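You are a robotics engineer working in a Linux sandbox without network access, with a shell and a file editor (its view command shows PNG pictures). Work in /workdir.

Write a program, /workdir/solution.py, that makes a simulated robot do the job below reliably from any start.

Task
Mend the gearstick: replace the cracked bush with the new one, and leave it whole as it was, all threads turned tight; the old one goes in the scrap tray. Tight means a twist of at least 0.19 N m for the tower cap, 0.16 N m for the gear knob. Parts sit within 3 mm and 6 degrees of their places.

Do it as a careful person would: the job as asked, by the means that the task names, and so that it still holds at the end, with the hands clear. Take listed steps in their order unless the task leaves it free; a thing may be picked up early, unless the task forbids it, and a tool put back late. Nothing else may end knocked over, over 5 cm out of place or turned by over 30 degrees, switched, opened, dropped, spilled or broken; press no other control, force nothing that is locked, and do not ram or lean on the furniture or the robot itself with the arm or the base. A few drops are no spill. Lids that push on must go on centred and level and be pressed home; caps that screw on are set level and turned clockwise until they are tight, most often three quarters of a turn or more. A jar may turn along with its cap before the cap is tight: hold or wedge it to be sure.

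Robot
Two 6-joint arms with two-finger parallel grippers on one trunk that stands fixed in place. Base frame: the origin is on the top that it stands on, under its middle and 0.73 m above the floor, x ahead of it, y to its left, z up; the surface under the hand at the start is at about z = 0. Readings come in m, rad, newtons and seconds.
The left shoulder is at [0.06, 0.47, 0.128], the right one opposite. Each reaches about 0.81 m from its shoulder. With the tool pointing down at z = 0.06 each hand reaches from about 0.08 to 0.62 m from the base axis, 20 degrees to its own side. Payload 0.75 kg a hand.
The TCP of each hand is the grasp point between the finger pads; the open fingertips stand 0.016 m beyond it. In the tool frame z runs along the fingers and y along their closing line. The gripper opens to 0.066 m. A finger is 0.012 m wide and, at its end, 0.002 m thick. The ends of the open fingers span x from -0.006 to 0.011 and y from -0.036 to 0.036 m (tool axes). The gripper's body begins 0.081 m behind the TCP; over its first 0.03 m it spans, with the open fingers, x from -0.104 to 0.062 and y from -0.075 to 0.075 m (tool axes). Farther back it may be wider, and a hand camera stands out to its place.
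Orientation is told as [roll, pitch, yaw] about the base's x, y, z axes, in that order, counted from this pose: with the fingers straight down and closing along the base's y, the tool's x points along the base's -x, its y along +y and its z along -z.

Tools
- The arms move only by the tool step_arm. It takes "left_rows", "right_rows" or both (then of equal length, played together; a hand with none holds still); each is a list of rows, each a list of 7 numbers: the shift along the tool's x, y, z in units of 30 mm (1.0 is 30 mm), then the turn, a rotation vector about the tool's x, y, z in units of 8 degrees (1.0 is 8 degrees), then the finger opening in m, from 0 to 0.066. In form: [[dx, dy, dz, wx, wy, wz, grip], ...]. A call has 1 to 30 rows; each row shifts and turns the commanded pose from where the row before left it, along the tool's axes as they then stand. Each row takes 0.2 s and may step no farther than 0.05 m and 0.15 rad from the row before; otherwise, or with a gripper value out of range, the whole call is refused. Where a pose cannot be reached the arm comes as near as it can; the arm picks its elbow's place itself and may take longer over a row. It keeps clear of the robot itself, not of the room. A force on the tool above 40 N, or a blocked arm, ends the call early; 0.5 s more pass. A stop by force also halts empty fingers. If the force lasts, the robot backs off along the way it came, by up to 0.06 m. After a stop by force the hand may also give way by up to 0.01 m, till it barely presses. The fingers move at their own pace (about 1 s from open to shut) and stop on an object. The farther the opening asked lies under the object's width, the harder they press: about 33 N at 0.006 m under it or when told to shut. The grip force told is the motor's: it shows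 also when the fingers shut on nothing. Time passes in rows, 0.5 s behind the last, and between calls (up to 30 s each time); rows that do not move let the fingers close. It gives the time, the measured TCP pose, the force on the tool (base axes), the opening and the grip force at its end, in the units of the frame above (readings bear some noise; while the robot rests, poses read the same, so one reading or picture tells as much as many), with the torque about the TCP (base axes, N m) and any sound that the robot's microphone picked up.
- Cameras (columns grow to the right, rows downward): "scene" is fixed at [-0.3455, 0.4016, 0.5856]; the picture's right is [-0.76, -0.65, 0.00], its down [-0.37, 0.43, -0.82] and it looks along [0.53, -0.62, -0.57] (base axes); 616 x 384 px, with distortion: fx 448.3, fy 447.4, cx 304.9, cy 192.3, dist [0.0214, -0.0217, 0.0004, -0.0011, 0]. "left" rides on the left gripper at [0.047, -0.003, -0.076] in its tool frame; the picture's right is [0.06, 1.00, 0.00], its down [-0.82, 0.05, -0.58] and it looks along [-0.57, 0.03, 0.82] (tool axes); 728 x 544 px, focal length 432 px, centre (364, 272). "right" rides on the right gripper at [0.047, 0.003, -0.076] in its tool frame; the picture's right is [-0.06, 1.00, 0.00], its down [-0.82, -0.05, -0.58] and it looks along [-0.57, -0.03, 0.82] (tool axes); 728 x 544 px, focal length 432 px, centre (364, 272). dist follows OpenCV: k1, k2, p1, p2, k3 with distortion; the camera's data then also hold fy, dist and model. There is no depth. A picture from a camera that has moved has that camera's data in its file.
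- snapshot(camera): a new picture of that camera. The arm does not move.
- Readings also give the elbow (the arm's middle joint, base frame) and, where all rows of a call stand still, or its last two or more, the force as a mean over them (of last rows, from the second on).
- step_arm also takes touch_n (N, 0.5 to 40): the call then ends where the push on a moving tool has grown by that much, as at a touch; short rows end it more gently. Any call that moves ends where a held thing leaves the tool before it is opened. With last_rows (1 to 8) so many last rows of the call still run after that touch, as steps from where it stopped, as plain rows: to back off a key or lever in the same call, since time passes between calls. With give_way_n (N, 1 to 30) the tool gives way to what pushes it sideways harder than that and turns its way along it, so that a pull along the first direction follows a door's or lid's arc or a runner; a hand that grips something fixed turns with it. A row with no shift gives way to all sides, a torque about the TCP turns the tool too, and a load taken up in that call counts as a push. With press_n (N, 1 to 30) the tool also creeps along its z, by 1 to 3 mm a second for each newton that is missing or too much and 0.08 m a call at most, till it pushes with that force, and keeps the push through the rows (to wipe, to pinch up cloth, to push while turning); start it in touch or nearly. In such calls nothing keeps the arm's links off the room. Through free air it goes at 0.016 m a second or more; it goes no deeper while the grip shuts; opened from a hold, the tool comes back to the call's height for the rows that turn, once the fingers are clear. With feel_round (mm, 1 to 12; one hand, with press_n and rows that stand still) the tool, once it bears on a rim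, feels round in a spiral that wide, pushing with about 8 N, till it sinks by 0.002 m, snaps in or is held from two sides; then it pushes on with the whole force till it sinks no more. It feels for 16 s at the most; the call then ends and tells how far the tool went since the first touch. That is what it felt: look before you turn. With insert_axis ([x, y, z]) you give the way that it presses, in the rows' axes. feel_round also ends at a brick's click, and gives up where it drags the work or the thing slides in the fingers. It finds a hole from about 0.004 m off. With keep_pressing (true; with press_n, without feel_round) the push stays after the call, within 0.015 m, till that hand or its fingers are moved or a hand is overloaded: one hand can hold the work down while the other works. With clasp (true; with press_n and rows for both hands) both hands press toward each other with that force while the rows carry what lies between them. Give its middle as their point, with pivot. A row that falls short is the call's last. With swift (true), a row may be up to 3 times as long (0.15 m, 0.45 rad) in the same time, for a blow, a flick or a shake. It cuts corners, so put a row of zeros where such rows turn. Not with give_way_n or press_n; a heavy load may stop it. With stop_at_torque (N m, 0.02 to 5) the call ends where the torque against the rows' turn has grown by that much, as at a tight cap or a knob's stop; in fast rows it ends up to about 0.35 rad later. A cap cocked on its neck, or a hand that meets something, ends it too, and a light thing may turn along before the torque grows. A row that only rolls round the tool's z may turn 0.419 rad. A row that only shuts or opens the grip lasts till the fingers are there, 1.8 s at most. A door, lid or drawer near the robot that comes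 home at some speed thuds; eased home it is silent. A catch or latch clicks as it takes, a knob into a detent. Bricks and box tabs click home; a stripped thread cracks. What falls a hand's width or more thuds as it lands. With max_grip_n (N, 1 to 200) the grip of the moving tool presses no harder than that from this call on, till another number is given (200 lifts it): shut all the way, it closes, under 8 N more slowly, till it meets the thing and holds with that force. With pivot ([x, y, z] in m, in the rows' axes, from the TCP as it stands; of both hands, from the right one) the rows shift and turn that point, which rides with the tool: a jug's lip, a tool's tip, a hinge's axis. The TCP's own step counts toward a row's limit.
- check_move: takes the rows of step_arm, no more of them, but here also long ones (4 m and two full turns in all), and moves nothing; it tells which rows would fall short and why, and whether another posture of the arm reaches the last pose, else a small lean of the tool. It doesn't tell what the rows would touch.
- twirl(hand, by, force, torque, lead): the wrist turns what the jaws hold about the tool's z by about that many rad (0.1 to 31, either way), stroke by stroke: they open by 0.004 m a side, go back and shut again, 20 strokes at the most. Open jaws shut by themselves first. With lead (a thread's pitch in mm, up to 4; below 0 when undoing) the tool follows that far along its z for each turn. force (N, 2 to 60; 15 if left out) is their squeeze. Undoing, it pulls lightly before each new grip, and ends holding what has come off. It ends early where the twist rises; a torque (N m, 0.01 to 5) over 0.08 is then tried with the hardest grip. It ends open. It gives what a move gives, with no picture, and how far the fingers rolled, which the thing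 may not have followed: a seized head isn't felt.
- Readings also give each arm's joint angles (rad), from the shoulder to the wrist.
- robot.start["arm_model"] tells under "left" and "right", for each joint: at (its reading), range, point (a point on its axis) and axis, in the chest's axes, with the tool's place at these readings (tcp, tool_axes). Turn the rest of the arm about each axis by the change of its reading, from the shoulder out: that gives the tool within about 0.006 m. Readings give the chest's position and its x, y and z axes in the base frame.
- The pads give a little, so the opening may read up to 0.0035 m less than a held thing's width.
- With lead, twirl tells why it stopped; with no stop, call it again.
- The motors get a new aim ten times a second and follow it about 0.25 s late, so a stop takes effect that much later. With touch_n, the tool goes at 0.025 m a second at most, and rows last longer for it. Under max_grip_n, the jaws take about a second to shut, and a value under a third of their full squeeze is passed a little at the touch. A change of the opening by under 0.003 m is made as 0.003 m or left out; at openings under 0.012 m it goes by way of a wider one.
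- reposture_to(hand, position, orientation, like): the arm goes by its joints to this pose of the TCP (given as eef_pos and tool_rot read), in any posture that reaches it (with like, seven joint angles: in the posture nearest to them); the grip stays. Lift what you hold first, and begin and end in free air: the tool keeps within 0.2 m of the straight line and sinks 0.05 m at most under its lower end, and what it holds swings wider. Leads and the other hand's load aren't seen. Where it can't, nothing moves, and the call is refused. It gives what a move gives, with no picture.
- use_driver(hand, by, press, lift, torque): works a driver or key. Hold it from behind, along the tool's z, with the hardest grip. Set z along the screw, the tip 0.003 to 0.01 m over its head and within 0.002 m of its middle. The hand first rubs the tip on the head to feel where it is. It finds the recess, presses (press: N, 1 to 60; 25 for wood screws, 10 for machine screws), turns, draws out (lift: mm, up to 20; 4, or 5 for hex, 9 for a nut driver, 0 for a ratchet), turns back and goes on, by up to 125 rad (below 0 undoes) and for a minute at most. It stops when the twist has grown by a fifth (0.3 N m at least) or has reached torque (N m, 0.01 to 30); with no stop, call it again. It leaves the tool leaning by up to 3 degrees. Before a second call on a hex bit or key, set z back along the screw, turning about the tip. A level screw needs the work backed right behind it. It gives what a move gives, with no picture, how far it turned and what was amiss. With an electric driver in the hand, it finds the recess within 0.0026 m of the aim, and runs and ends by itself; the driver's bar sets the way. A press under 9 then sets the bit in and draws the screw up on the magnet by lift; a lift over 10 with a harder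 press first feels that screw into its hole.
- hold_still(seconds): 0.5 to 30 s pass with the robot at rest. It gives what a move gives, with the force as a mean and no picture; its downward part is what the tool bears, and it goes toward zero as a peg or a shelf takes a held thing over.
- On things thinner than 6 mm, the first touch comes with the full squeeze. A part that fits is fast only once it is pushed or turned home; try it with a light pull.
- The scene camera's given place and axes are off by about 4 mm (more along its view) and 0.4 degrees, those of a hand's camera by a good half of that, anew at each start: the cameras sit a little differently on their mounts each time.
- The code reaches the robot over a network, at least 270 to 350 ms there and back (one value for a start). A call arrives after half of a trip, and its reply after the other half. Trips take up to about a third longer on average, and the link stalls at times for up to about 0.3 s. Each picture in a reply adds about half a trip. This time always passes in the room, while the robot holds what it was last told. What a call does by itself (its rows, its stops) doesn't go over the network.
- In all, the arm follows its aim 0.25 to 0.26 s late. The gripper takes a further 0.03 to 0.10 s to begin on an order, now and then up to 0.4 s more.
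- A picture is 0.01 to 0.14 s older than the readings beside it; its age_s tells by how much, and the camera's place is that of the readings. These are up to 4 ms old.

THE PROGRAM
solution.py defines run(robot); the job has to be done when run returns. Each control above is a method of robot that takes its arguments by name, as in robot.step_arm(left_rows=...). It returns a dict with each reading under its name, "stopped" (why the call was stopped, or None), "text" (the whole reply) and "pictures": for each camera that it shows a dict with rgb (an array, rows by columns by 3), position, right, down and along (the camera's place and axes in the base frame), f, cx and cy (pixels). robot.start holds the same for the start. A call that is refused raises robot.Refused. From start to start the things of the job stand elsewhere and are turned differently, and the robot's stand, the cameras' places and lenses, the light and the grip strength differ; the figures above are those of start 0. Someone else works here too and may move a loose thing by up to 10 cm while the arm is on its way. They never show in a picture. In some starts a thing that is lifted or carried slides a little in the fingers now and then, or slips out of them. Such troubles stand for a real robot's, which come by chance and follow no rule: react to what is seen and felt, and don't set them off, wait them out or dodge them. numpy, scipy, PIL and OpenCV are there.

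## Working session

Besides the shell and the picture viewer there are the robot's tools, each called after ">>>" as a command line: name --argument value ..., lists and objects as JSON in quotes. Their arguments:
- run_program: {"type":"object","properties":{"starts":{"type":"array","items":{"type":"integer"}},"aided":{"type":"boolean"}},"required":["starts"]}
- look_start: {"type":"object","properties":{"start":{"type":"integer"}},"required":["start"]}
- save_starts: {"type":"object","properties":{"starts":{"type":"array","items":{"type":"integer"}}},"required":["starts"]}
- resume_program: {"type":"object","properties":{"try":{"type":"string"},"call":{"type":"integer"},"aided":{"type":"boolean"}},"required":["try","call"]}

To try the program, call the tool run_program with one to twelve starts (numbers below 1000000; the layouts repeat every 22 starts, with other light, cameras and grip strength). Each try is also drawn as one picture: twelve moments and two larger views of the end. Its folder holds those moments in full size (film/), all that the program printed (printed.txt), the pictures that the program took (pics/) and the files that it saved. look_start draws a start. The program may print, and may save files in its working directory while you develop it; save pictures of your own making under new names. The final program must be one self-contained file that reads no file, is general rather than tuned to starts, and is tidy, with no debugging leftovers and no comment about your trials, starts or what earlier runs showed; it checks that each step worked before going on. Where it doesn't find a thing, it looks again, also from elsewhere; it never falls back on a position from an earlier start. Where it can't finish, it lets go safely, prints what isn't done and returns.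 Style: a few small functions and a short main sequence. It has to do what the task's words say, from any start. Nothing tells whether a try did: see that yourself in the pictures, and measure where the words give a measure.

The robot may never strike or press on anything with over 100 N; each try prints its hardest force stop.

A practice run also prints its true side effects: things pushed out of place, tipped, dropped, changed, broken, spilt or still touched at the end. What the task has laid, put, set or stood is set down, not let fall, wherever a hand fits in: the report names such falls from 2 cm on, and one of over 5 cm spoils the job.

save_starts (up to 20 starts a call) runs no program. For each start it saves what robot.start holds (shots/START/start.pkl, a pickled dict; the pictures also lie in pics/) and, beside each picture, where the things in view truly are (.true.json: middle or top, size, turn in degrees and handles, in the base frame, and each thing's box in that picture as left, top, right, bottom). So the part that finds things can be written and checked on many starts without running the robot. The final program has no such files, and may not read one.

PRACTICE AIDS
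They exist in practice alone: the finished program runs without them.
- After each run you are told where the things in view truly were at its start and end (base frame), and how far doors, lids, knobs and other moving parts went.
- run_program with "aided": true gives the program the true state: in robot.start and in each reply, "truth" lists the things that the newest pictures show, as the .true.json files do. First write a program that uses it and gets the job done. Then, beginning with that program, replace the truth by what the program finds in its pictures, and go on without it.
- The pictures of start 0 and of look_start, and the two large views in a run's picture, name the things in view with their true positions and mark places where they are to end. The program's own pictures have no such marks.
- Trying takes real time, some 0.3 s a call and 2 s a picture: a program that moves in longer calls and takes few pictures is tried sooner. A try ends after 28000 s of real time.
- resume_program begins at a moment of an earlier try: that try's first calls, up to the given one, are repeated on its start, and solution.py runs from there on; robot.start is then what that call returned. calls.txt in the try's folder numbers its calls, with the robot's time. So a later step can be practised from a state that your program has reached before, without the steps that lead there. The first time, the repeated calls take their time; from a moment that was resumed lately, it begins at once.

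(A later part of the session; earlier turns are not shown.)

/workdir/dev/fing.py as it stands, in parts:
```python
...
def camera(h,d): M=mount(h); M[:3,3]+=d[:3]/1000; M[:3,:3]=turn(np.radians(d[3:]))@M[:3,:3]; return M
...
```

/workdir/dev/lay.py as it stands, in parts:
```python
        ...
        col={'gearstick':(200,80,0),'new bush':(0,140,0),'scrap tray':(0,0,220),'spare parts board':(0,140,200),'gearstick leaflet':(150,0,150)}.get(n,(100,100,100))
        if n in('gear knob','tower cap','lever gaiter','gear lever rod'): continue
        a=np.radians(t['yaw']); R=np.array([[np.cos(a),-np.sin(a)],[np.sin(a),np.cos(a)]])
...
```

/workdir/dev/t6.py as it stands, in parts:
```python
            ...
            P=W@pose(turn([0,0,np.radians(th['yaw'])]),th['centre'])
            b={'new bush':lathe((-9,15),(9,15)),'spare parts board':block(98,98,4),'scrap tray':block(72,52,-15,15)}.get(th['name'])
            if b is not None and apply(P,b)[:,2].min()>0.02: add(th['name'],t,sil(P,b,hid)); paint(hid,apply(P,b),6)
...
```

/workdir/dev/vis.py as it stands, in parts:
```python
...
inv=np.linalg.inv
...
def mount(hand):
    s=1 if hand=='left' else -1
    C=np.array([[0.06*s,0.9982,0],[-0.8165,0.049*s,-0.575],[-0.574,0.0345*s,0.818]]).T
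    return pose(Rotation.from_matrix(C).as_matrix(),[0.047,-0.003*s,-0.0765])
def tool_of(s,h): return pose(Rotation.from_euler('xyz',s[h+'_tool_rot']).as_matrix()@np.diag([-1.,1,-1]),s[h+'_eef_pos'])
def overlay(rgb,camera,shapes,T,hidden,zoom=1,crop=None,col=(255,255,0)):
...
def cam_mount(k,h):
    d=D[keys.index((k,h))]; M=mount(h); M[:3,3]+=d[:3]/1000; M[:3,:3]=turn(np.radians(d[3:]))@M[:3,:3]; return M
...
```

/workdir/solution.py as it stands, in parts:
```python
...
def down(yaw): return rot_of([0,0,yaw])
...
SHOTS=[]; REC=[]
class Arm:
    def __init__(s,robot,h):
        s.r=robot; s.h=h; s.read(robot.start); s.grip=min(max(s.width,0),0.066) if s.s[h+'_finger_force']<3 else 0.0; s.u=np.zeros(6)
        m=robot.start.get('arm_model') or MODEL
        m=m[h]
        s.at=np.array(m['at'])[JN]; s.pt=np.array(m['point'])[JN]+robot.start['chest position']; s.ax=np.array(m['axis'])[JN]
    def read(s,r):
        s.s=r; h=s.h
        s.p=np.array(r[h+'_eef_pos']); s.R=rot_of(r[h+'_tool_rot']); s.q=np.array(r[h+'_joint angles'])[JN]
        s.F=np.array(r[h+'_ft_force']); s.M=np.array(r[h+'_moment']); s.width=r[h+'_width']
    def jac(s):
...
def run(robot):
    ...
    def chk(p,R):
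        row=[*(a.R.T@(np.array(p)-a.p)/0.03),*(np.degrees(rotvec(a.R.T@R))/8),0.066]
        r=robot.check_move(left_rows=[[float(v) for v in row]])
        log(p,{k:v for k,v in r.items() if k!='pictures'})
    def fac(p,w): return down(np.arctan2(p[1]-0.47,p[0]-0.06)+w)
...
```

View /workdir/pics/m.png

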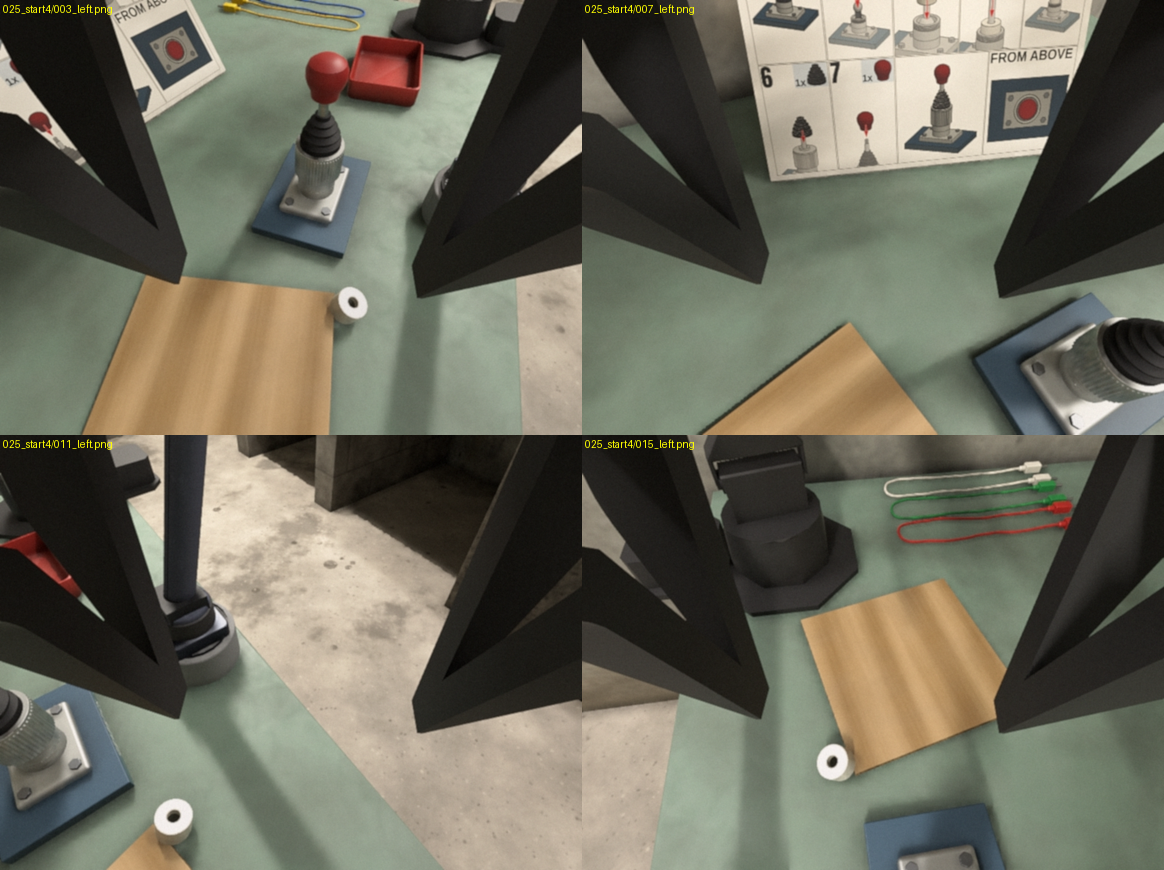

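```bash
cd /workdir; cat > dev/sol.py <<'EOF'
"""Mend the gearstick: take it apart, scrap the cracked bush, fit the new one and build it up again.

Things are found by their colour and measured by fitting their outlines to the edges in a hand camera's
picture. Such fits also tell each hand how far its own readings are off. Shapes are written in millimetres,
all other lengths in metres.
"""
from collections import namedtuple
from dataclasses import dataclass
from itertools import product

import cv2
import numpy as np
from numpy.linalg import inv, norm
from scipy.spatial.transform import Rotation


class Mishap(Exception):
    """A step did not work out."""


# ---------------------------------------------------------------- geometry

X, Y, Z = np.eye(3)


def turn(vector):
    return Rotation.from_rotvec(vector).as_matrix()


def rotvec(R):
    return Rotation.from_matrix(R).as_rotvec()


def pose(R=np.eye(3), p=(0, 0, 0)):
    T = np.eye(4)
    T[:3, :3], T[:3, 3] = R, p
    return T


def moved(T, shift):
    return pose(T[:3, :3], T[:3, 3] + shift)


def at_height(T, z):
    return moved(T, Z * (z - T[2, 3]))


def apply(T, points):
    return points @ T[:3, :3].T + T[:3, 3]


def heading(vector):
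    return np.arctan2(vector[1], vector[0])


def wrap(angle):
    return (angle + np.pi) % (2 * np.pi) - np.pi


def pointing_down(yaw, lean=0.0):
    """Orientation of a tool that points down and then leans about its closing line."""
    return turn(Z * yaw) @ np.diag([-1.0, 1, -1]) @ turn(Y * lean)


# ---------------------------------------------------------------- what the things look like

Shape = namedtuple('Shape', 'solids tops bottoms')      # convex bodies; flat faces seen from above; from below


def lathe(*profile):
    """Points of a round body with these (height, radius) pairs."""
    a = np.linspace(0, 2 * np.pi, 48, endpoint=False)
    return np.vstack([np.c_[r * np.cos(a), r * np.sin(a), np.full_like(a, z)] for z, r in profile]) / 1000


def block(x, y, *heights):
    return np.array(list(product((-x, x), (-y, y), heights))) / 1000


def turned(solids, tops=(), bottoms=()):
    return Shape([lathe(*s) for s in solids], [lathe(t) for t in tops], [lathe(b) for b in bottoms])


def raised(shape, z, floor):
    """The shape lifted by z, less what is sunk below floor."""
    return Shape(*([np.maximum(body + Z * z, (-1, -1, floor)) for body in group] for group in shape))


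# Colours: bounds on log(red / green), log(blue / green) and log(green), each less that of the table's mat.
MAT = (-0.07, -0.08, -1.4), (0.06, 0.08, 1.0)
WOOD = (0.2, -0.6, -1.4), (0.48, -0.08, 1.0)
PALE = (0.06, -0.05, -0.6), (0.21, 0.17, 2.0)
BLACK = (0.06, -0.05, -4.0), (0.25, 0.2, -0.45)
RED = (0.5, -0.3, -4.0), (3.0, 0.3, 1.0)
NAVY = (-0.2, 0.14, -2.0), (0.04, 0.38, 0.6)
BLUE = (-1.5, 0.4, -4.0), (-0.1, 2.0, 1.0)


@dataclass(frozen=True, eq=False)
class Part:
    name: str
    colour: tuple
    shape: Shape            # about its middle, z up
    seat: float             # height of its middle on the gearstick
    width: float
    grip: float             # the TCP is this far above its middle when it is held
    squeeze: float          # N
    pitch: float = 0.0      # of its thread
    thread: float = 0.0     # how far it rises on the thread


BUSH = turned([[(-10, 15.5), (9.5, 15.5)]], [(9.5, 15.5), (9.5, 6.3)], [(-10, 15.5), (-10, 13)])
OLD_BUSH = Part('cracked bush', WOOD, BUSH, 0.064, 0.031, 0.018, 15)
NEW_BUSH = Part('new bush', PALE, BUSH, 0.064, 0.031, 0.014, 15)
SPRING = Part('spring', BLUE, turned([[(-8, 7.8), (-7, 8.8), (7, 8.8), (8, 7.8)]], [(7, 6)], [(-7, 6)]),
              0.082, 0.018, 0.011, 12)
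CAP = Part('tower cap', PALE, turned([[(-22.5, 26.4), (13.6, 26.4), (17, 25.3)], [(17, 12), (22, 12)]],
                                     [(17, 25.3), (22, 12), (22, 6.6)], [(-22.5, 26.4), (-22.5, 22)]),
           0.077, 0.053, 0.010, 25, pitch=0.002, thread=0.007)
GAITER = Part('gaiter', BLACK, turned([[(-19, 22), (-13.5, 22)], [(-13.5, 16), (-6, 20.2), (-2, 12)],
                                       [(-3, 13), (0.5, 17.5), (4, 9)], [(3.5, 9), (7, 12.5), (13, 7.9)],
                                       [(13, 7.9), (18.5, 7.9)]], [], [(-19, 19)]),
              0.113, 0.044, -0.001, 12)
KNOB = Part('gear knob', RED, turned([[(-18.6, 12.9), (-9.5, 12.9)], [(-11.5, 14.1), (-1.5, 18.2), (5.5, 18.9),
                                       (13, 16.5), (16.5, 11.9), (19, 3)]], [], [(-18.6, 12.9), (-18.6, 4)]),
            0.1695, 0.038, 0.007, 25, pitch=0.00125, thread=0.008)
STACK = [NEW_BUSH, SPRING, CAP, GAITER, KNOB]

TOWER_TOP, LEVER_TIP = 0.062, 0.160
LEVER = turned([[(62, 5), (149, 5)], [(149, 3.9), (160, 3.9)]], [(160, 3.2)])
BASE = [turned([[(22, 21.7), (61.5, 21.7)]], [(61.5, 21.7)]), Shape([block(30.7, 43.9, 12, 22.5)], [], []),
        Shape([block(55, 75, 0, 12.5)], [block(54.6, 74.6, 12.5)], [])]
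PLATE_SIZE, TRAY_SIZE = (0.11, 0.15), (0.11, 0.15)

# A finger's sharp corners, then the rest of it (tool axes, y from its pad), and the body of the gripper.
FINGER = np.array([(-23.86, 6.09, -46), (-1.69, -0.15, 14.46), (7.02, -0.08, 14.54), (8.12, 2.09, 14.21),
                   (15.76, 18.21, -23.33), (25, 60, -40), (-35, 60, -50), (-35, 8, -62)]) / 1000
GRIPPER = np.array(list(product((-0.104, 0.07), (-0.075, 0.075), (-0.07, -0.16))))


def fingers(opening, corners=FINGER):
    return [(corners + Y * opening / 2) * (1, side, 1) for side in (1, -1)]


def below(part):
    """The parts that go on the lever before this one."""
    return [other for other in STACK if other.seat < part.seat]


def lever_above(z):
    return raised(LEVER, 0, z)


def gearstick(parts):
    """Shapes of the gearstick with these parts on it, from the top down."""
    shapes = [raised(part.shape, part.seat, TOWER_TOP) for part in reversed(parts)] + BASE
    first = int(KNOB in parts)
    shapes.insert(first, lever_above(np.vstack(shapes[first].solids)[:, 2].max()))
    return shapes


# ---------------------------------------------------------------- seeing

CELL = 0.004
TABLE = np.mgrid[-0.1:0.46:CELL, -0.4:0.4:CELL].transpose(1, 2, 0)
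FIXED = 1e-5            # the doubt about what a fit is not to change


def tones_of(rgb):
    r, g, b = cv2.split(np.log(cv2.GaussianBlur(rgb.astype(np.float32), (0, 0), 1.2) + 6))
    return np.dstack([r - g, b - g, g])


def mat_tone(rgb):
    tones = tones_of(rgb)
    greenish = (tones[..., :2] < -0.01).all(2) & (tones[..., 2] > 3.8)
    if greenish.mean() < 0.03:
        raise Mishap('the table is not in view')
    return np.median(tones[greenish], 0)


class View:
    """A picture and the place that it was taken from."""

    def __init__(self, picture, camera, mat):
        self.focal, self.centre = picture['f'], np.array([picture['cx'], picture['cy']]) - 0.5
        self.camera, self.tones = camera, tones_of(picture['rgb']) - mat
        self.image = cv2.GaussianBlur(np.sqrt(picture['rgb'].astype(np.float32)), (0, 0), 0.7)
        self.hidden = np.zeros(self.image.shape[:2], np.uint8)

    def project(self, points):
        points = (points - self.camera[:3, 3]) @ self.camera[:3, :3]
        return np.float32(points[..., :2] / np.maximum(points[..., 2:], 0.005) * self.focal + self.centre)

    def point_at(self, pixel, z):
        ray = self.camera[:3, :3] @ np.r_[pixel - self.centre, self.focal]
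        return self.camera[:3, 3] + ray * (z - self.camera[2, 3]) / ray[2]

    def silhouette(self, solids, T, grow=0):
        mask = np.zeros_like(self.hidden)
        for body in solids:
            cv2.fillConvexPoly(mask, np.int32(cv2.convexHull(self.project(apply(T, body))) * 8), 1, shift=3)
        return cv2.dilate(mask, None, iterations=grow)

    def mask(self, colour):
        return cv2.inRange(self.tones, *colour) & 1 - self.hidden

    def from_above(self, colour, z):
        """Which cells of the table show this colour at height z."""
        pixels = self.project(np.dstack([TABLE, np.full(TABLE.shape[:2], z)]))
        return cv2.remap(self.mask(colour), pixels, None, cv2.INTER_NEAREST)

    def rim(self, body, hidden):
        """Visible points along a convex body's outline, each with its outward normal in the picture."""
        corners = cv2.convexHull(self.project(body), returnPoints=False)[:, 0]
        hull = body[np.r_[corners, corners[0]]]
        sides = np.diff(self.project(hull), axis=0)
        length = np.r_[0, np.cumsum(norm(sides, axis=1))]
        along = np.arange(1.5, min(length[-1], 5000), 3)
        points = np.stack([np.interp(along, length, c) for c in hull.T], 1)
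        normals = sides[np.searchsorted(length, along) - 1] @ [[0, -1], [1, 0]]
        u, v = np.round(self.project(points)).astype(int).T
        seen = (u > 3) & (v > 3) & (u < hidden.shape[1] - 4) & (v < hidden.shape[0] - 4)
        seen[seen] = hidden[v[seen], u[seen]] == 0
        return np.c_[points, normals / norm(normals, axis=1)[:, None]][seen]

    def outline(self, shapes, T):
        """Visible edge points and normals of shapes of which each hides the later ones."""
        edges, hidden, eye = [], self.hidden, apply(inv(T), self.camera[:3, 3])
        for solids, tops, bottoms in shapes:
            mask = self.silhouette(solids, T)
            inside = cv2.erode(mask, None, iterations=2)
            faces = [f for f in tops if f[0, 2] < eye[2]] + [f for f in bottoms if f[0, 2] > eye[2]]
            edges += [self.rim(apply(T, body), hidden | inside) for body in solids]
            edges += [self.rim(apply(T, face), hidden | 1 - inside) for face in faces]
            hidden = hidden | cv2.dilate(mask, None, iterations=2)
        return np.hsplit(np.vstack(edges), [3])

    def nearest_edges(self, pixels, normals, reach):
        """How many pixels along each normal a clear edge lies, and how strong it is."""
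        t = np.arange(-reach - 1, reach + 1.1, 0.5)
        lines = pixels[:, None] + t[:, None] * normals[:, None]
        beside = (normals @ [[0, 1], [-1, 0]])[:, None]
        colours = np.mean([cv2.remap(self.image, np.float32(lines + k * beside), None, cv2.INTER_LINEAR,
                                     borderMode=cv2.BORDER_REPLICATE) for k in (-1.5, 0, 1.5)], 0)
        slope, t = norm(colours[:, 2:] - colours[:, :-2], axis=2), t[2:-2]
        a, b, c = slope[:, :-2], slope[:, 1:-1], slope[:, 2:]
        merit = np.minimum(b, 1.5) * (b >= a) * (b >= c) * np.exp(-(t / reach) ** 2)
        best = np.arange(len(b)), merit.argmax(1)
        fraction = (a - c)[best] / np.minimum((a + c - 2 * b)[best], -1e-6) / 4
        return t[best[1]] + np.clip(fraction, -0.25, 0.25), b[best] * (merit[best] > 0)

    def fit_from(self, shapes, guess, doubt, reaches):
        T, stiffness = guess, np.diag(1 / np.square(doubt))
        for reach in reaches:
            points, normals = self.outline(shapes, T)
            if len(points) < 15:
                return guess, 0.0
            pixels = self.project(points)
            offset, strength = self.nearest_edges(pixels, normals, reach)
            pull = np.stack([((self.project(points + 1e-3 * e) - pixels) * normals).sum(1) for e in (X, Y, Z)], 1)
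            J = 1e3 * np.c_[pull, np.cross(points - T[:3, 3], pull)]
            back, x = np.r_[guess[:3, 3] - T[:3, 3], rotvec(guess[:3, :3] @ T[:3, :3].T)], np.zeros(6)
            for scale in np.array([2, 1, 0.6, 0.4, 0.3, 0.25]) * reach:
                weight = np.minimum(strength, 1) / (1 + ((offset - J @ x) / scale) ** 2) ** 2 * 4 / reach ** 2
                x = np.linalg.solve(J.T * weight @ J + stiffness, J.T * weight @ offset + stiffness @ back)
            T = pose(turn(x[3:]) @ T[:3, :3], T[:3, 3] + x[:3])
        return T, np.mean((abs(offset - J @ x) < 1) * np.minimum(strength / 0.5, 1))

    def fit(self, shapes, guesses, doubt, reaches=(16, 12, 9, 6, 4, 3, 2, 2)):
        """The pose that best lays the shapes' outlines on edges, and the share of them that then lies on one.

        doubt tells how far a guess may be off: along x, y and z, then about them.
        """
        return max((self.fit_from(shapes, guess, doubt, reaches) for guess in guesses), key=lambda f: f[1])

    def fit_part(self, part, guesses, doubt):
        """The pose of a part, or None unless both its outline and its colour are there."""
        T, score = self.fit([part.shape], guesses, doubt)
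        area = self.silhouette(part.shape.solids, T) & 1 - self.hidden
        coloured = (area & self.mask(part.colour)).sum() / max(area.sum(), 1)
        return (T, score) if score > 0.45 and coloured > 0.35 else (None, 0.0)


def around(T, step, axes=(X, Y)):
    """Guesses on a small grid about a pose."""
    return [moved(T, step * np.dot(k, axes)) for k in product((0, -1, 1), repeat=len(axes))]


def find_box(view, colour, size, z):
    """Rough pose of a box of this colour and size on the table, or None."""
    evidence = 1.0 * view.from_above(colour, z) - view.from_above(MAT, z) - view.from_above(WOOD, z)
    grid, found = np.mgrid[-30:31, -30:31].transpose(1, 2, 0) * CELL, []
    for yaw in np.radians(np.arange(0, 180, 4)):
        outside = (abs(grid @ turn(Z * yaw)[:2, :2]) - np.divide(size, 2)).max(2)
        kernel = 2.0 * (outside < 0) - (outside < 0.02)
        match = cv2.filter2D(evidence, -1, kernel / abs(kernel).sum(), borderType=cv2.BORDER_CONSTANT)
        found.append((match.max(), yaw, *TABLE.reshape(-1, 2)[match.argmax()]))
    score, yaw, x, y = max(found)
    return pose(turn(Z * yaw), (x, y, 0)) if score > 0.35 else None


def stances(part, middle):
    """A part standing, upside down and lying in eight directions."""
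    lying = [turn(Z * k * np.pi / 4) @ turn(X * np.pi / 2) for k in range(8)]
    return [pose(R, middle) for R in [np.eye(3), turn(X * np.pi)] + lying]


def find_part(view, part):
    """Pose of a part that lies about, or None."""
    mask = cv2.morphologyEx(view.mask(part.colour), cv2.MORPH_OPEN, np.ones((3, 3)))
    _, _, stats, centres = cv2.connectedComponentsWithStats(mask)
    found = [(None, 0.0)]
    for area, centre in zip(stats[1:, cv2.CC_STAT_AREA], centres[1:]):
        middle = view.point_at(centre, 0.004 + part.width / 2)
        expected = np.pi * (part.width / 2 * view.focal / norm(middle - view.camera[:3, 3])) ** 2
        in_reach = -0.06 < middle[0] < 0.45 and abs(middle[1]) < 0.38 and norm(middle[:2]) > 0.07
        if in_reach and 0.25 < area / expected < 2.5:
            found.append(view.fit_part(part, stances(part, middle), (0.01, 0.01, 0.005, 0.2, 0.2, 0.2)))
    return max(found, key=lambda f: f[1])[0]


def free_spot(view, hand):
    """The roomiest level place for a part, well away from the lever."""
    room = np.maximum(*(cv2.distanceTransform(cv2.medianBlur(view.from_above(colour, z), 3), cv2.DIST_L2, 5)
                        for colour, z in ((MAT, 0), (WOOD, 0.009)))) * CELL
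    x, y = TABLE[..., 0], TABLE[..., 1] * hand.sign
    from_lever = norm(TABLE - hand.gear[:2, 3], axis=2)
    allowed = (0.07 < x) & (x < 0.29) & (0.08 < y) & (y < 0.3) & (from_lever > 0.14) & (np.hypot(x, y) > 0.16)
    best = np.where(allowed, np.minimum(room, 0.052) - 0.02 * from_lever, -1).argmax()
    return np.r_[TABLE.reshape(-1, 2)[best], 0] if room.flat[best] > 0.027 else None


# ---------------------------------------------------------------- moving

OPEN = 0.066
CARRY = 0.22            # height of the TCP at which the hand and its load clear the gearstick
STROKE = 2.85           # how far the wrist rolls either way
MAX_LEAN = 0.65         # how far the hand may lean next to the table
JOINTS = [0, 1, 3, 4, 5, 6]
DEAD_BAND = np.array([3, 9, 4.5, 1, 0.5, 3]) / 1000     # how far friction makes each joint trail its command


class Hand:
    """One arm. Its poses are corrected by what its camera has seen of the gearstick."""

    def __init__(self, robot, side):
        self.robot, self.side, self.sign = robot, side, 1 if side == 'left' else -1
        model = robot.start['arm_model'][side]
        self.zeros, self.axes = np.array(model['at'])[JOINTS], np.array(model['axis'])[JOINTS]
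        self.pivots = np.array(model['point'])[JOINTS] + robot.start['chest position']
        self.skew, self.sag, self.trail = np.eye(3), 0.0, np.zeros(6)
        self.opening, self.load, self.hold = OPEN, None, None       # the part held, and its pose in tool axes
        self.gear = self.mat = self.spot = self.other = None
        self.resting = False
        self.read(robot.start)
        picture = robot.start['pictures'][side]
        axes = Rotation.from_matrix(np.transpose([picture[k] for k in ('right', 'down', 'along')])).as_matrix()
        self.mount = inv(self.tool) @ pose(axes, picture['position'])

    def read(self, reply):
        self.angles = np.array(reply[self.side + '_joint angles'])[JOINTS]
        R = Rotation.from_euler('xyz', reply[self.side + '_tool_rot']).as_matrix() @ pointing_down(0)
        self.reading = pose(R, reply[self.side + '_eef_pos'])
        self.width = reply[self.side + '_width']
        self.push, self.twist = reply[self.side + '_ft_force'][2], reply[self.side + '_moment'][2]

    @property
    def tool(self):
        swing = turn(self.axes[0] * self.angles[0])
        return pose(swing @ self.skew @ swing.T @ self.reading[:3, :3], self.reading[:3, 3] + Z * self.sag)

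    def set_gear(self, seen, yaw):
        """Correct the hand's pose so that the gearstick as seen stands level on the table, turned by yaw."""
        fix, swing, tcp = turn(Z * yaw) @ seen[:3, :3].T, turn(self.axes[0] * self.angles[0]), self.tool[:3, 3]
        foot = tcp + fix @ (seen[:3, 3] - tcp)
        self.skew, self.sag = swing.T @ fix @ swing @ self.skew, self.sag - foot[2]
        self.gear = pose(turn(Z * yaw), foot * (1, 1, 0))

    def look(self, in_tool_axes=False):
        picture = self.robot.snapshot(camera=self.side)['pictures'][self.side]
        if self.mat is None:
            self.mat = mat_tone(picture['rgb'])
        tool = pose() if in_tool_axes else self.tool
        view = View(picture, tool @ self.mount, self.mat)
        view.hidden = view.silhouette(fingers(self.width), tool, 3)
        if self.load and not in_tool_axes:
            view.hidden |= view.silhouette(self.load.shape.solids, tool @ self.hold, 6)
        return view

    def jacobian(self):
        T, columns = pose(), []
        for axis, pivot, angle in zip(self.axes, self.pivots, self.angles - self.zeros):
            w = T[:3, :3] @ axis
            columns.append(np.r_[np.cross(w, self.reading[:3, 3] - apply(T, pivot)), w])
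            T = T @ pose(turn(axis * angle), pivot) @ pose(p=-pivot)
        return np.transpose(columns)

    def error(self, target):
        tool = self.tool
        return np.r_[target[:3, 3] - tool[:3, 3], rotvec(target[:3, :3] @ tool[:3, :3].T)]

    def row(self, shift=(0, 0, 0), spin=(0, 0, 0)):
        return [*np.divide(shift, 0.03).tolist(), *(np.degrees(spin) / 8).tolist(), self.opening]

    def play(self, rows, **options):
        for first in range(0, len(rows), 30):
            reply = self.robot.step_arm(**{self.side + '_rows': rows[first:first + 30]}, **options)
            self.read(reply)
            if reply['stopped']:
                raise Mishap(reply['stopped'])
            if self.load and self.width < 0.4 * self.load.width:
                raise Mishap(f'the {self.load.name} is not in the fingers')

    def shift(self, motion):
        """Shift and turn the command by six numbers in base axes."""
        step, spin = self.reading[:3, :3].T @ motion[:3], self.tool[:3, :3].T @ motion[3:]
        n = 1 + int(max(norm(step) / 0.03, norm(spin) / 0.13))
        self.play([self.row(turn(-spin * i / n) @ step / n, spin / n) for i in range(n)] + [self.row()])

    def nudge(self, target):
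        """One move to the target, with an allowance for the joints that have to reverse."""
        J, error, before = self.jacobian(), self.error(target), self.angles
        wanted = np.linalg.solve(J, error)
        trail = np.where(abs(wanted) > 0.002, np.sign(wanted) * DEAD_BAND, self.trail)
        self.shift(error + J @ (trail - self.trail))
        went = self.angles - before
        self.trail = np.where(abs(went) > 0.003, np.sign(went) * DEAD_BAND,
                              np.clip(trail + wanted - went, -DEAD_BAND, DEAD_BAND))

    def go(self, target, tolerance=0.001):
        for _ in range(6):
            self.nudge(target)
            error = self.error(target)
            if norm(error * (1, 1, 0.7, 0.06, 0.06, 0.02)) < 1.2 * tolerance:
                return
        if norm(error[:3]) > tolerance + 0.004:
            raise Mishap(f'the {self.side} hand did not get where it was sent')

    def slide(self, target, step=0.004, ease=True):
        """Go straight up or down to the target in short steps; False if something holds the hand back."""
        rise, lag = target[2, 3] - self.tool[2, 3], 0.0
        n = 1 + int(abs(rise) / step)
        for _ in range(n):
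            z = self.tool[2, 3] + rise / n
            self.nudge(at_height(target, z))
            lag = max(0.0, lag + np.sign(rise) * (z - self.tool[2, 3]))
            if lag > 0.005 and -np.sign(rise) * self.push > 8:
                if ease:
                    self.shift(np.r_[-Z * np.sign(rise) * lag, 0, 0, 0])
                return False
        return True

    def roll(self, angle, pitch=0.0):
        """Turn clockwise about the tool's axis, following a thread."""
        n = 1 + int(abs(angle) / 0.41)
        self.play([self.row(Z * pitch * angle / n / (2 * np.pi), Z * angle / n)] * n)

    def release(self, opening=OPEN):
        self.opening, self.load = min(opening, OPEN), None
        self.play([self.row()])

    def grasp(self, part, place):
        self.opening, self.load, self.hold = 0.0, part, inv(self.tool) @ place
        self.hold[1, 3] = 0
        self.play([self.row()], max_grip_n=part.squeeze)
        if self.width > part.width + 0.008:
            self.play([self.row()])

    def bearing(self, point):
        return heading(point - self.pivots[0])

    def over(self, point, z, wrist=0.0, back=0.0):
        """Pointing down at height z, this much short of a point as seen from the shoulder."""
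        bearing = self.bearing(point)
        return at_height(pose(pointing_down(bearing + wrist), point - back * turn(Z * bearing) @ X), z)

    def wrist_at(self, T):
        return wrap(heading(T[:3, 1]) - np.pi / 2 - self.bearing(T[:3, 3]))

    def route(self, target):
        """Poses on the way to the target: up, round without passing the wrist's stop, across."""
        tool = self.tool
        if norm(self.error(target) * (1, 1, 0, 0.1, 0.1, 0.1)) < 0.025:
            return []
        up, across = (at_height(T, max(T[2, 3], CARRY)) for T in (tool, target))
        swing = self.wrist_at(target) - self.wrist_at(tool)
        halfway = pose(turn(Z * swing / 2) @ tool[:3, :3], (up[:3, 3] + across[:3, 3]) / 2)
        return [up] * int(tool[2, 3] < CARRY - 0.008) + [halfway] * int(abs(swing) > 2) + [across]

    def travel(self, target, tolerance=0.006):
        if not self.other.resting:
            self.other.rest()
        self.resting = False
        for T in self.route(target):
            self.go(T, 0.008)
        if norm(self.error(target)[:3]) > tolerance or norm(self.error(target)[3:]) > 0.05:
            self.go(target, tolerance)

    def rest(self):
        self.other.resting, other_rests = True, self.other.resting
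        self.travel(self.over(np.array([0.26, 0.36 * self.sign, 0]), 0.24), 0.02)
        self.other.resting, self.resting = other_rests, True

    def can_reach(self, target):
        poses = [self.tool] + self.route(target) + [target]
        steps = [inv(a) @ b for a, b in zip(poses, poses[1:])]
        rows = [self.row(T[:3, 3], rotvec(T[:3, :3])) for T in steps]
        return 'short' not in self.robot.check_move(**{self.side + '_rows': rows})['text']

    def choose(self, targets):
        """Of these poses near the table, one in reach that keeps the gripper off the lever and the trunk."""
        def clearance(T):
            plan = cv2.convexHull(np.float32(apply(T, GRIPPER)[:, :2]))
            return min(-cv2.pointPolygonTest(plan, tuple(pole), True) - radius
                       for pole, radius in ((self.gear[:2, 3], 0.005), (np.zeros(2), 0.03)))

        usable = [T for T in targets if abs(self.wrist_at(T)) < STROKE and clearance(T) > 0.003]
        for T in sorted(usable, key=lambda T: abs(self.wrist_at(T)) - 300 * min(clearance(T), 0.02)):
            if self.can_reach(T):
                return T
        raise Mishap(f'the {self.side} hand has no room')


# ---------------------------------------------------------------- finding one's way

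LOOKOUTS = [(0.14, 0.27, 0), (0.14, 0.12, 2.8), (0.25, 0.2, -0.4), (0.1, 0.2, 0.5), (0.25, 0.2, 0.9)]


def survey(hand):
    """Views of the table from one lookout after another."""
    for x, y, wrist in LOOKOUTS:
        hand.travel(hand.over(np.array([x, y * hand.sign, 0]), 0.27, wrist))
        yield hand.look()


def calibrate_camera(hand):
    """Find where the camera sits from where it sees the fingers."""
    shape = Shape(fingers(OPEN, FINGER[:5]), [], [])
    for _ in survey(hand):
        view = hand.look(in_tool_axes=True)
        view.hidden[:] = 0
        T, score = view.fit([shape], around(pose(), 0.003), (0.002,) * 3 + (0.002,) * 3, (24, 16, 9, 6, 4, 3, 2, 2))
        if score > 0.35:
            hand.mount = inv(T) @ hand.mount
            return
    raise Mishap(f'the {hand.side} camera does not see the fingers')


def find_gearstick(hand, parts):
    for view in survey(hand):
        plate = find_box(view, NAVY, PLATE_SIZE, 0.012)
        if plate is not None:
            leaning = [plate @ pose(turn([a, b, 0])) for a, b in product((0, -0.06, 0.06), repeat=2)]
            T, score = view.fit(gearstick(parts), leaning, (0.02,) * 3 + (0.1,) * 3)
            if score > 0.5:
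                return hand.set_gear(T, heading(T[:3, 0]))
    raise Mishap('the gearstick is not to be seen')


def locate(hand, parts, tilt=FIXED, step=0.004):
    """Update the gearstick's place from a new view and return that; None if it is not where it was."""
    view = hand.look()
    T, score = view.fit(gearstick(parts), around(hand.gear, step), (0.005, 0.005, 0.002, tilt, tilt, 0.05))
    if score < 0.45:
        return None
    tool = hand.tool
    hand.set_gear(T, heading(T[:3, 0]))
    view.camera = hand.tool @ inv(tool) @ view.camera
    return view


def inspect(hand, parts, back=0.06, **doubts):
    """A close view of the gearstick, which is searched for if need be."""
    for again in (hand.gear is None, True):
        if again:
            find_gearstick(hand, parts)
        hand.travel(hand.over(hand.gear[:3, 3], CARRY, back=back))
        view = locate(hand, parts, **doubts)
        if view:
            return view
    raise Mishap('the gearstick cannot be made out')


def calibrate(hand):
    """Find the hand's tilt from the upright gearstick, and its yaw from two views some way apart."""
    hand.release()
    calibrate_camera(hand)
    read, seen = [], []
    for back in (0.16, 0.03):
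        inspect(hand, STACK, back, tilt=0.03, step=0.009)
        read.append(hand.tool[:3, 3])
        seen.append(apply(inv(hand.gear), hand.tool[:3, 3]))
    hand.set_gear(hand.gear, heading(read[1] - read[0]) - heading(seen[1] - seen[0]))


def height_on_lever(hand, part, expected):
    """How far above its seat the part is; None if it is not on the lever."""
    view = inspect(hand, below(part) + [part] * expected)
    if part is not KNOB:
        top = part.seat + np.vstack(part.shape.solids)[:, 2].max()
        view.hidden |= view.silhouette(lever_above(top).solids, hand.gear, 2)
    guesses = [moved(hand.gear, Z * (part.seat + rise)) for rise in (0, 0.004, 0.008, 0.014)]
    T, _ = view.fit_part(part, guesses, (0.0003, 0.0003, 0.004, 0.005, 0.005, FIXED))
    return None if T is None or T[2, 3] < part.seat - 0.004 else T[2, 3] - part.seat


def check_hold(hand):
    """Measure how the load sits in the fingers."""
    view = hand.look(in_tool_axes=True)
    tipped = [hand.hold, pose(turn(Y * 0.25)) @ hand.hold, pose(turn(-Y * 0.25)) @ hand.hold]
    guesses = [guess for T in tipped for guess in around(T, 0.004, (X, Z))]
    T, _ = view.fit_part(hand.load, guesses, (0.003, 0.0005, 0.003, 0.01, 0.05, 0.01))
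    if T is None:
        raise Mishap(f'the {hand.load.name} cannot be made out in the fingers')
    hand.hold = T


def tilt_in_hand(hand):
    return np.arctan2(hand.hold[0, 2], -hand.hold[2, 2])


def holds_squarely(hand):
    """Whether the load sits well enough to go on the lever; a threaded one has to run true with the wrist."""
    part, (x, _, z) = hand.load, hand.hold[:3, 3]
    tilt, off = (0.06, 0.002) if part.pitch else (0.15, 0.006)
    return abs(tilt_in_hand(hand)) < tilt and abs(x) < off and abs(z - part.grip) < 0.005


# ---------------------------------------------------------------- parts on the table

YAWS = np.radians(np.arange(0, 360, 15))


def lowest(part, T):
    return apply(T, np.vstack(part.shape.solids))[:, 2].min()


def grasps(part, place):
    """Tool poses that close across the part's axis and lie as nearly along it as the table allows."""
    axis = place[:3, 2]
    tilt = np.arccos(np.clip(axis[2], -1, 1))
    if part is SPRING and tilt > np.pi / 2:
        axis, tilt = -axis, np.pi - tilt
    lean = min(tilt, MAX_LEAN)
    if tilt < 0.12:
        turns = [pointing_down(yaw) for yaw in YAWS]
    elif tilt > np.pi - 0.12:
        turns = [pointing_down(yaw, lean) for yaw in YAWS]
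    else:
        turns = [pointing_down(heading(axis), lean), pointing_down(heading(-axis), -lean)]
    depth = part.grip if tilt < 0.8 else max(0.007, (lowest(part, place) + 0.02 - place[2, 3]) / np.cos(lean))
    return [pose(R, place[:3, 3] - R[:, 2] * depth) for R in turns]


def pick_up(hand, part, place):
    """Take a part from the table; it is looked at again from close by."""
    hand.release(part.width + 0.03)
    for distance in (0.09, 0.045):
        target = hand.choose(grasps(part, place))
        hand.travel(target @ pose(p=-Z * distance), 0.004)
        guesses = around(place, 0.005) + stances(part, place[:3, 3])
        place, _ = hand.look().fit_part(part, guesses, (0.01, 0.01, 0.005, 0.1, 0.1, 0.1))
        if place is None:
            raise Mishap(f'the {part.name} is no longer where it was seen')
    target = min(grasps(part, place), key=lambda T: norm(hand.error(T)[3:]))
    if norm(hand.error(target)[3:]) > 0.3:
        raise Mishap(f'the {part.name} lies otherwise than it seemed')
    hand.go(target @ pose(p=-Z * 0.012), 0.002)
    hand.go(target)
    hand.grasp(part, place)
    hand.go(moved(hand.tool, Z * 0.04), 0.006)
    check_hold(hand)


def set_down(hand, spot):
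    """Stand the load on the spot, as upright as the hand can lean, and back away."""
    part, lean = hand.load, np.clip(tilt_in_hand(hand), -MAX_LEAN, MAX_LEAN)
    places = [pose(pointing_down(yaw, lean)) for yaw in YAWS]
    target = hand.choose([moved(T, spot - (T @ hand.hold)[:3, 3] * (1, 1, 0) - Z * lowest(part, T @ hand.hold))
                          for T in places])
    hand.travel(moved(target, Z * 0.02), 0.003)
    if hand.slide(moved(target, -Z * 0.02)):
        raise Mishap(f'the {part.name} found no ground')
    hand.release(part.width + 0.024)
    hand.go(hand.tool @ pose(p=-Z * 0.05), 0.008)
    hand.release()


def find_spot(hand):
    for view in survey(hand):
        hand.spot = free_spot(view, hand)
        if hand.spot is not None:
            return
    raise Mishap('there is no free place on the table')


def search(hands, part):
    """The hand on whose side a loose part lies, and the part's pose."""
    for hand in hands:
        for view in survey(hand):
            view.hidden |= view.silhouette([lathe((20, 27), (160, 12))], hand.gear)
            place = find_part(view, part)
            if place is not None:
                spot = free_spot(view, hand)
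                hand.spot = hand.spot if spot is None else spot
                return hand if place[1, 3] * hand.sign > -0.03 else hand.other, place
    raise Mishap(f'the {part.name} is not to be seen')


def fetch(hands, part):
    """Pick up a loose part, standing it up first if need be; returns the hand that holds it."""
    for _ in range(4):
        hand, place = search(hands, part)
        pick_up(hand, part, place)
        if holds_squarely(hand):
            return hand
        set_down(hand, hand.spot)
    raise Mishap(f'the {part.name} does not sit squarely in the fingers')


# ---------------------------------------------------------------- parts on the lever

TIGHT = 0.4             # N m beyond the wrist's own friction: about twice what either thread needs


def grip_on_lever(hand, part, rise, wrist):
    """Take hold of a part that is this far above its seat; returns the torque it takes to roll the empty wrist."""
    foot = hand.gear[:3, 3]
    hand.release(part.width + 0.02)
    hand.roll(hand.wrist_at(hand.tool) - wrist)
    friction = abs(hand.twist)
    target = hand.over(foot, part.seat + rise + part.grip, wrist)
    if hand.tool[2, 3] > target[2, 3] + 0.02:
        hand.go(at_height(target, CARRY), 0.002)
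        hand.go(moved(target, Z * 0.012), 0.002)
    hand.go(target)
    hand.grasp(part, moved(hand.gear, Z * (part.seat + rise)))
    return friction


def comes_off(hand):
    return hand.slide(moved(hand.tool, Z * 0.012))


def unscrew(hand, part, rise):
    for _ in range(12):
        grip_on_lever(hand, part, rise, -STROKE)
        hand.roll(-2 * STROKE, part.pitch)
        rise = min(rise + part.pitch * STROKE / np.pi, part.thread)
        if rise > part.thread / 2 and comes_off(hand):
            return
    raise Mishap(f'the {part.name} does not come off its thread')


def lift_off(hand, part):
    """Take the top part off the lever and hold it clear; False if it is not on the lever."""
    rise = height_on_lever(hand, part, True)
    if rise is None:
        return False
    if part.pitch:
        unscrew(hand, part, rise)
    else:
        grip_on_lever(hand, part, rise, 0)
    if not hand.slide(at_height(hand.tool, CARRY), 0.015):
        raise Mishap(f'the {part.name} sticks on the lever')
    check_hold(hand)
    return True


def lower_onto_lever(hand, part):
    """Bring the load down over the lever till it rests on its seat or its thread."""
    def target(z):
        R = pointing_down(hand.bearing(hand.gear[:3, 3]) + STROKE * bool(part.pitch),
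                          0 if part.pitch else tilt_in_hand(hand))
        return pose(R, hand.gear[:3, 3] + Z * z - R @ hand.hold[:3, 3])

    half = -lowest(part, pose())
    hand.travel(target(LEVER_TIP + half + 0.022), 0.003)
    check_hold(hand)
    if not holds_squarely(hand):
        raise Mishap(f'the {part.name} has slid in the fingers')
    if not locate(hand, below(part), step=0.002):
        raise Mishap('the gearstick is no longer where it was')
    hand.go(target(LEVER_TIP + half + 0.008))
    start = part.seat + part.thread
    if part is not KNOB:
        passed = hand.slide(target(LEVER_TIP - half - 0.003), 0.005) and hand.slide(target(start + 0.008), 0.015)
        if not passed:
            raise Mishap(f'the {part.name} does not go over the lever')
    hand.slide(target(start - 0.012), ease=not part.pitch)


def start_thread(hand, part):
    """Turn the load onto its thread; it is kept in the hand till a pull shows that it has caught."""
    for _ in range(3):
        hand.roll(2 * STROKE, part.pitch)
        if not comes_off(hand):
            return
        hand.roll(-2 * STROKE)
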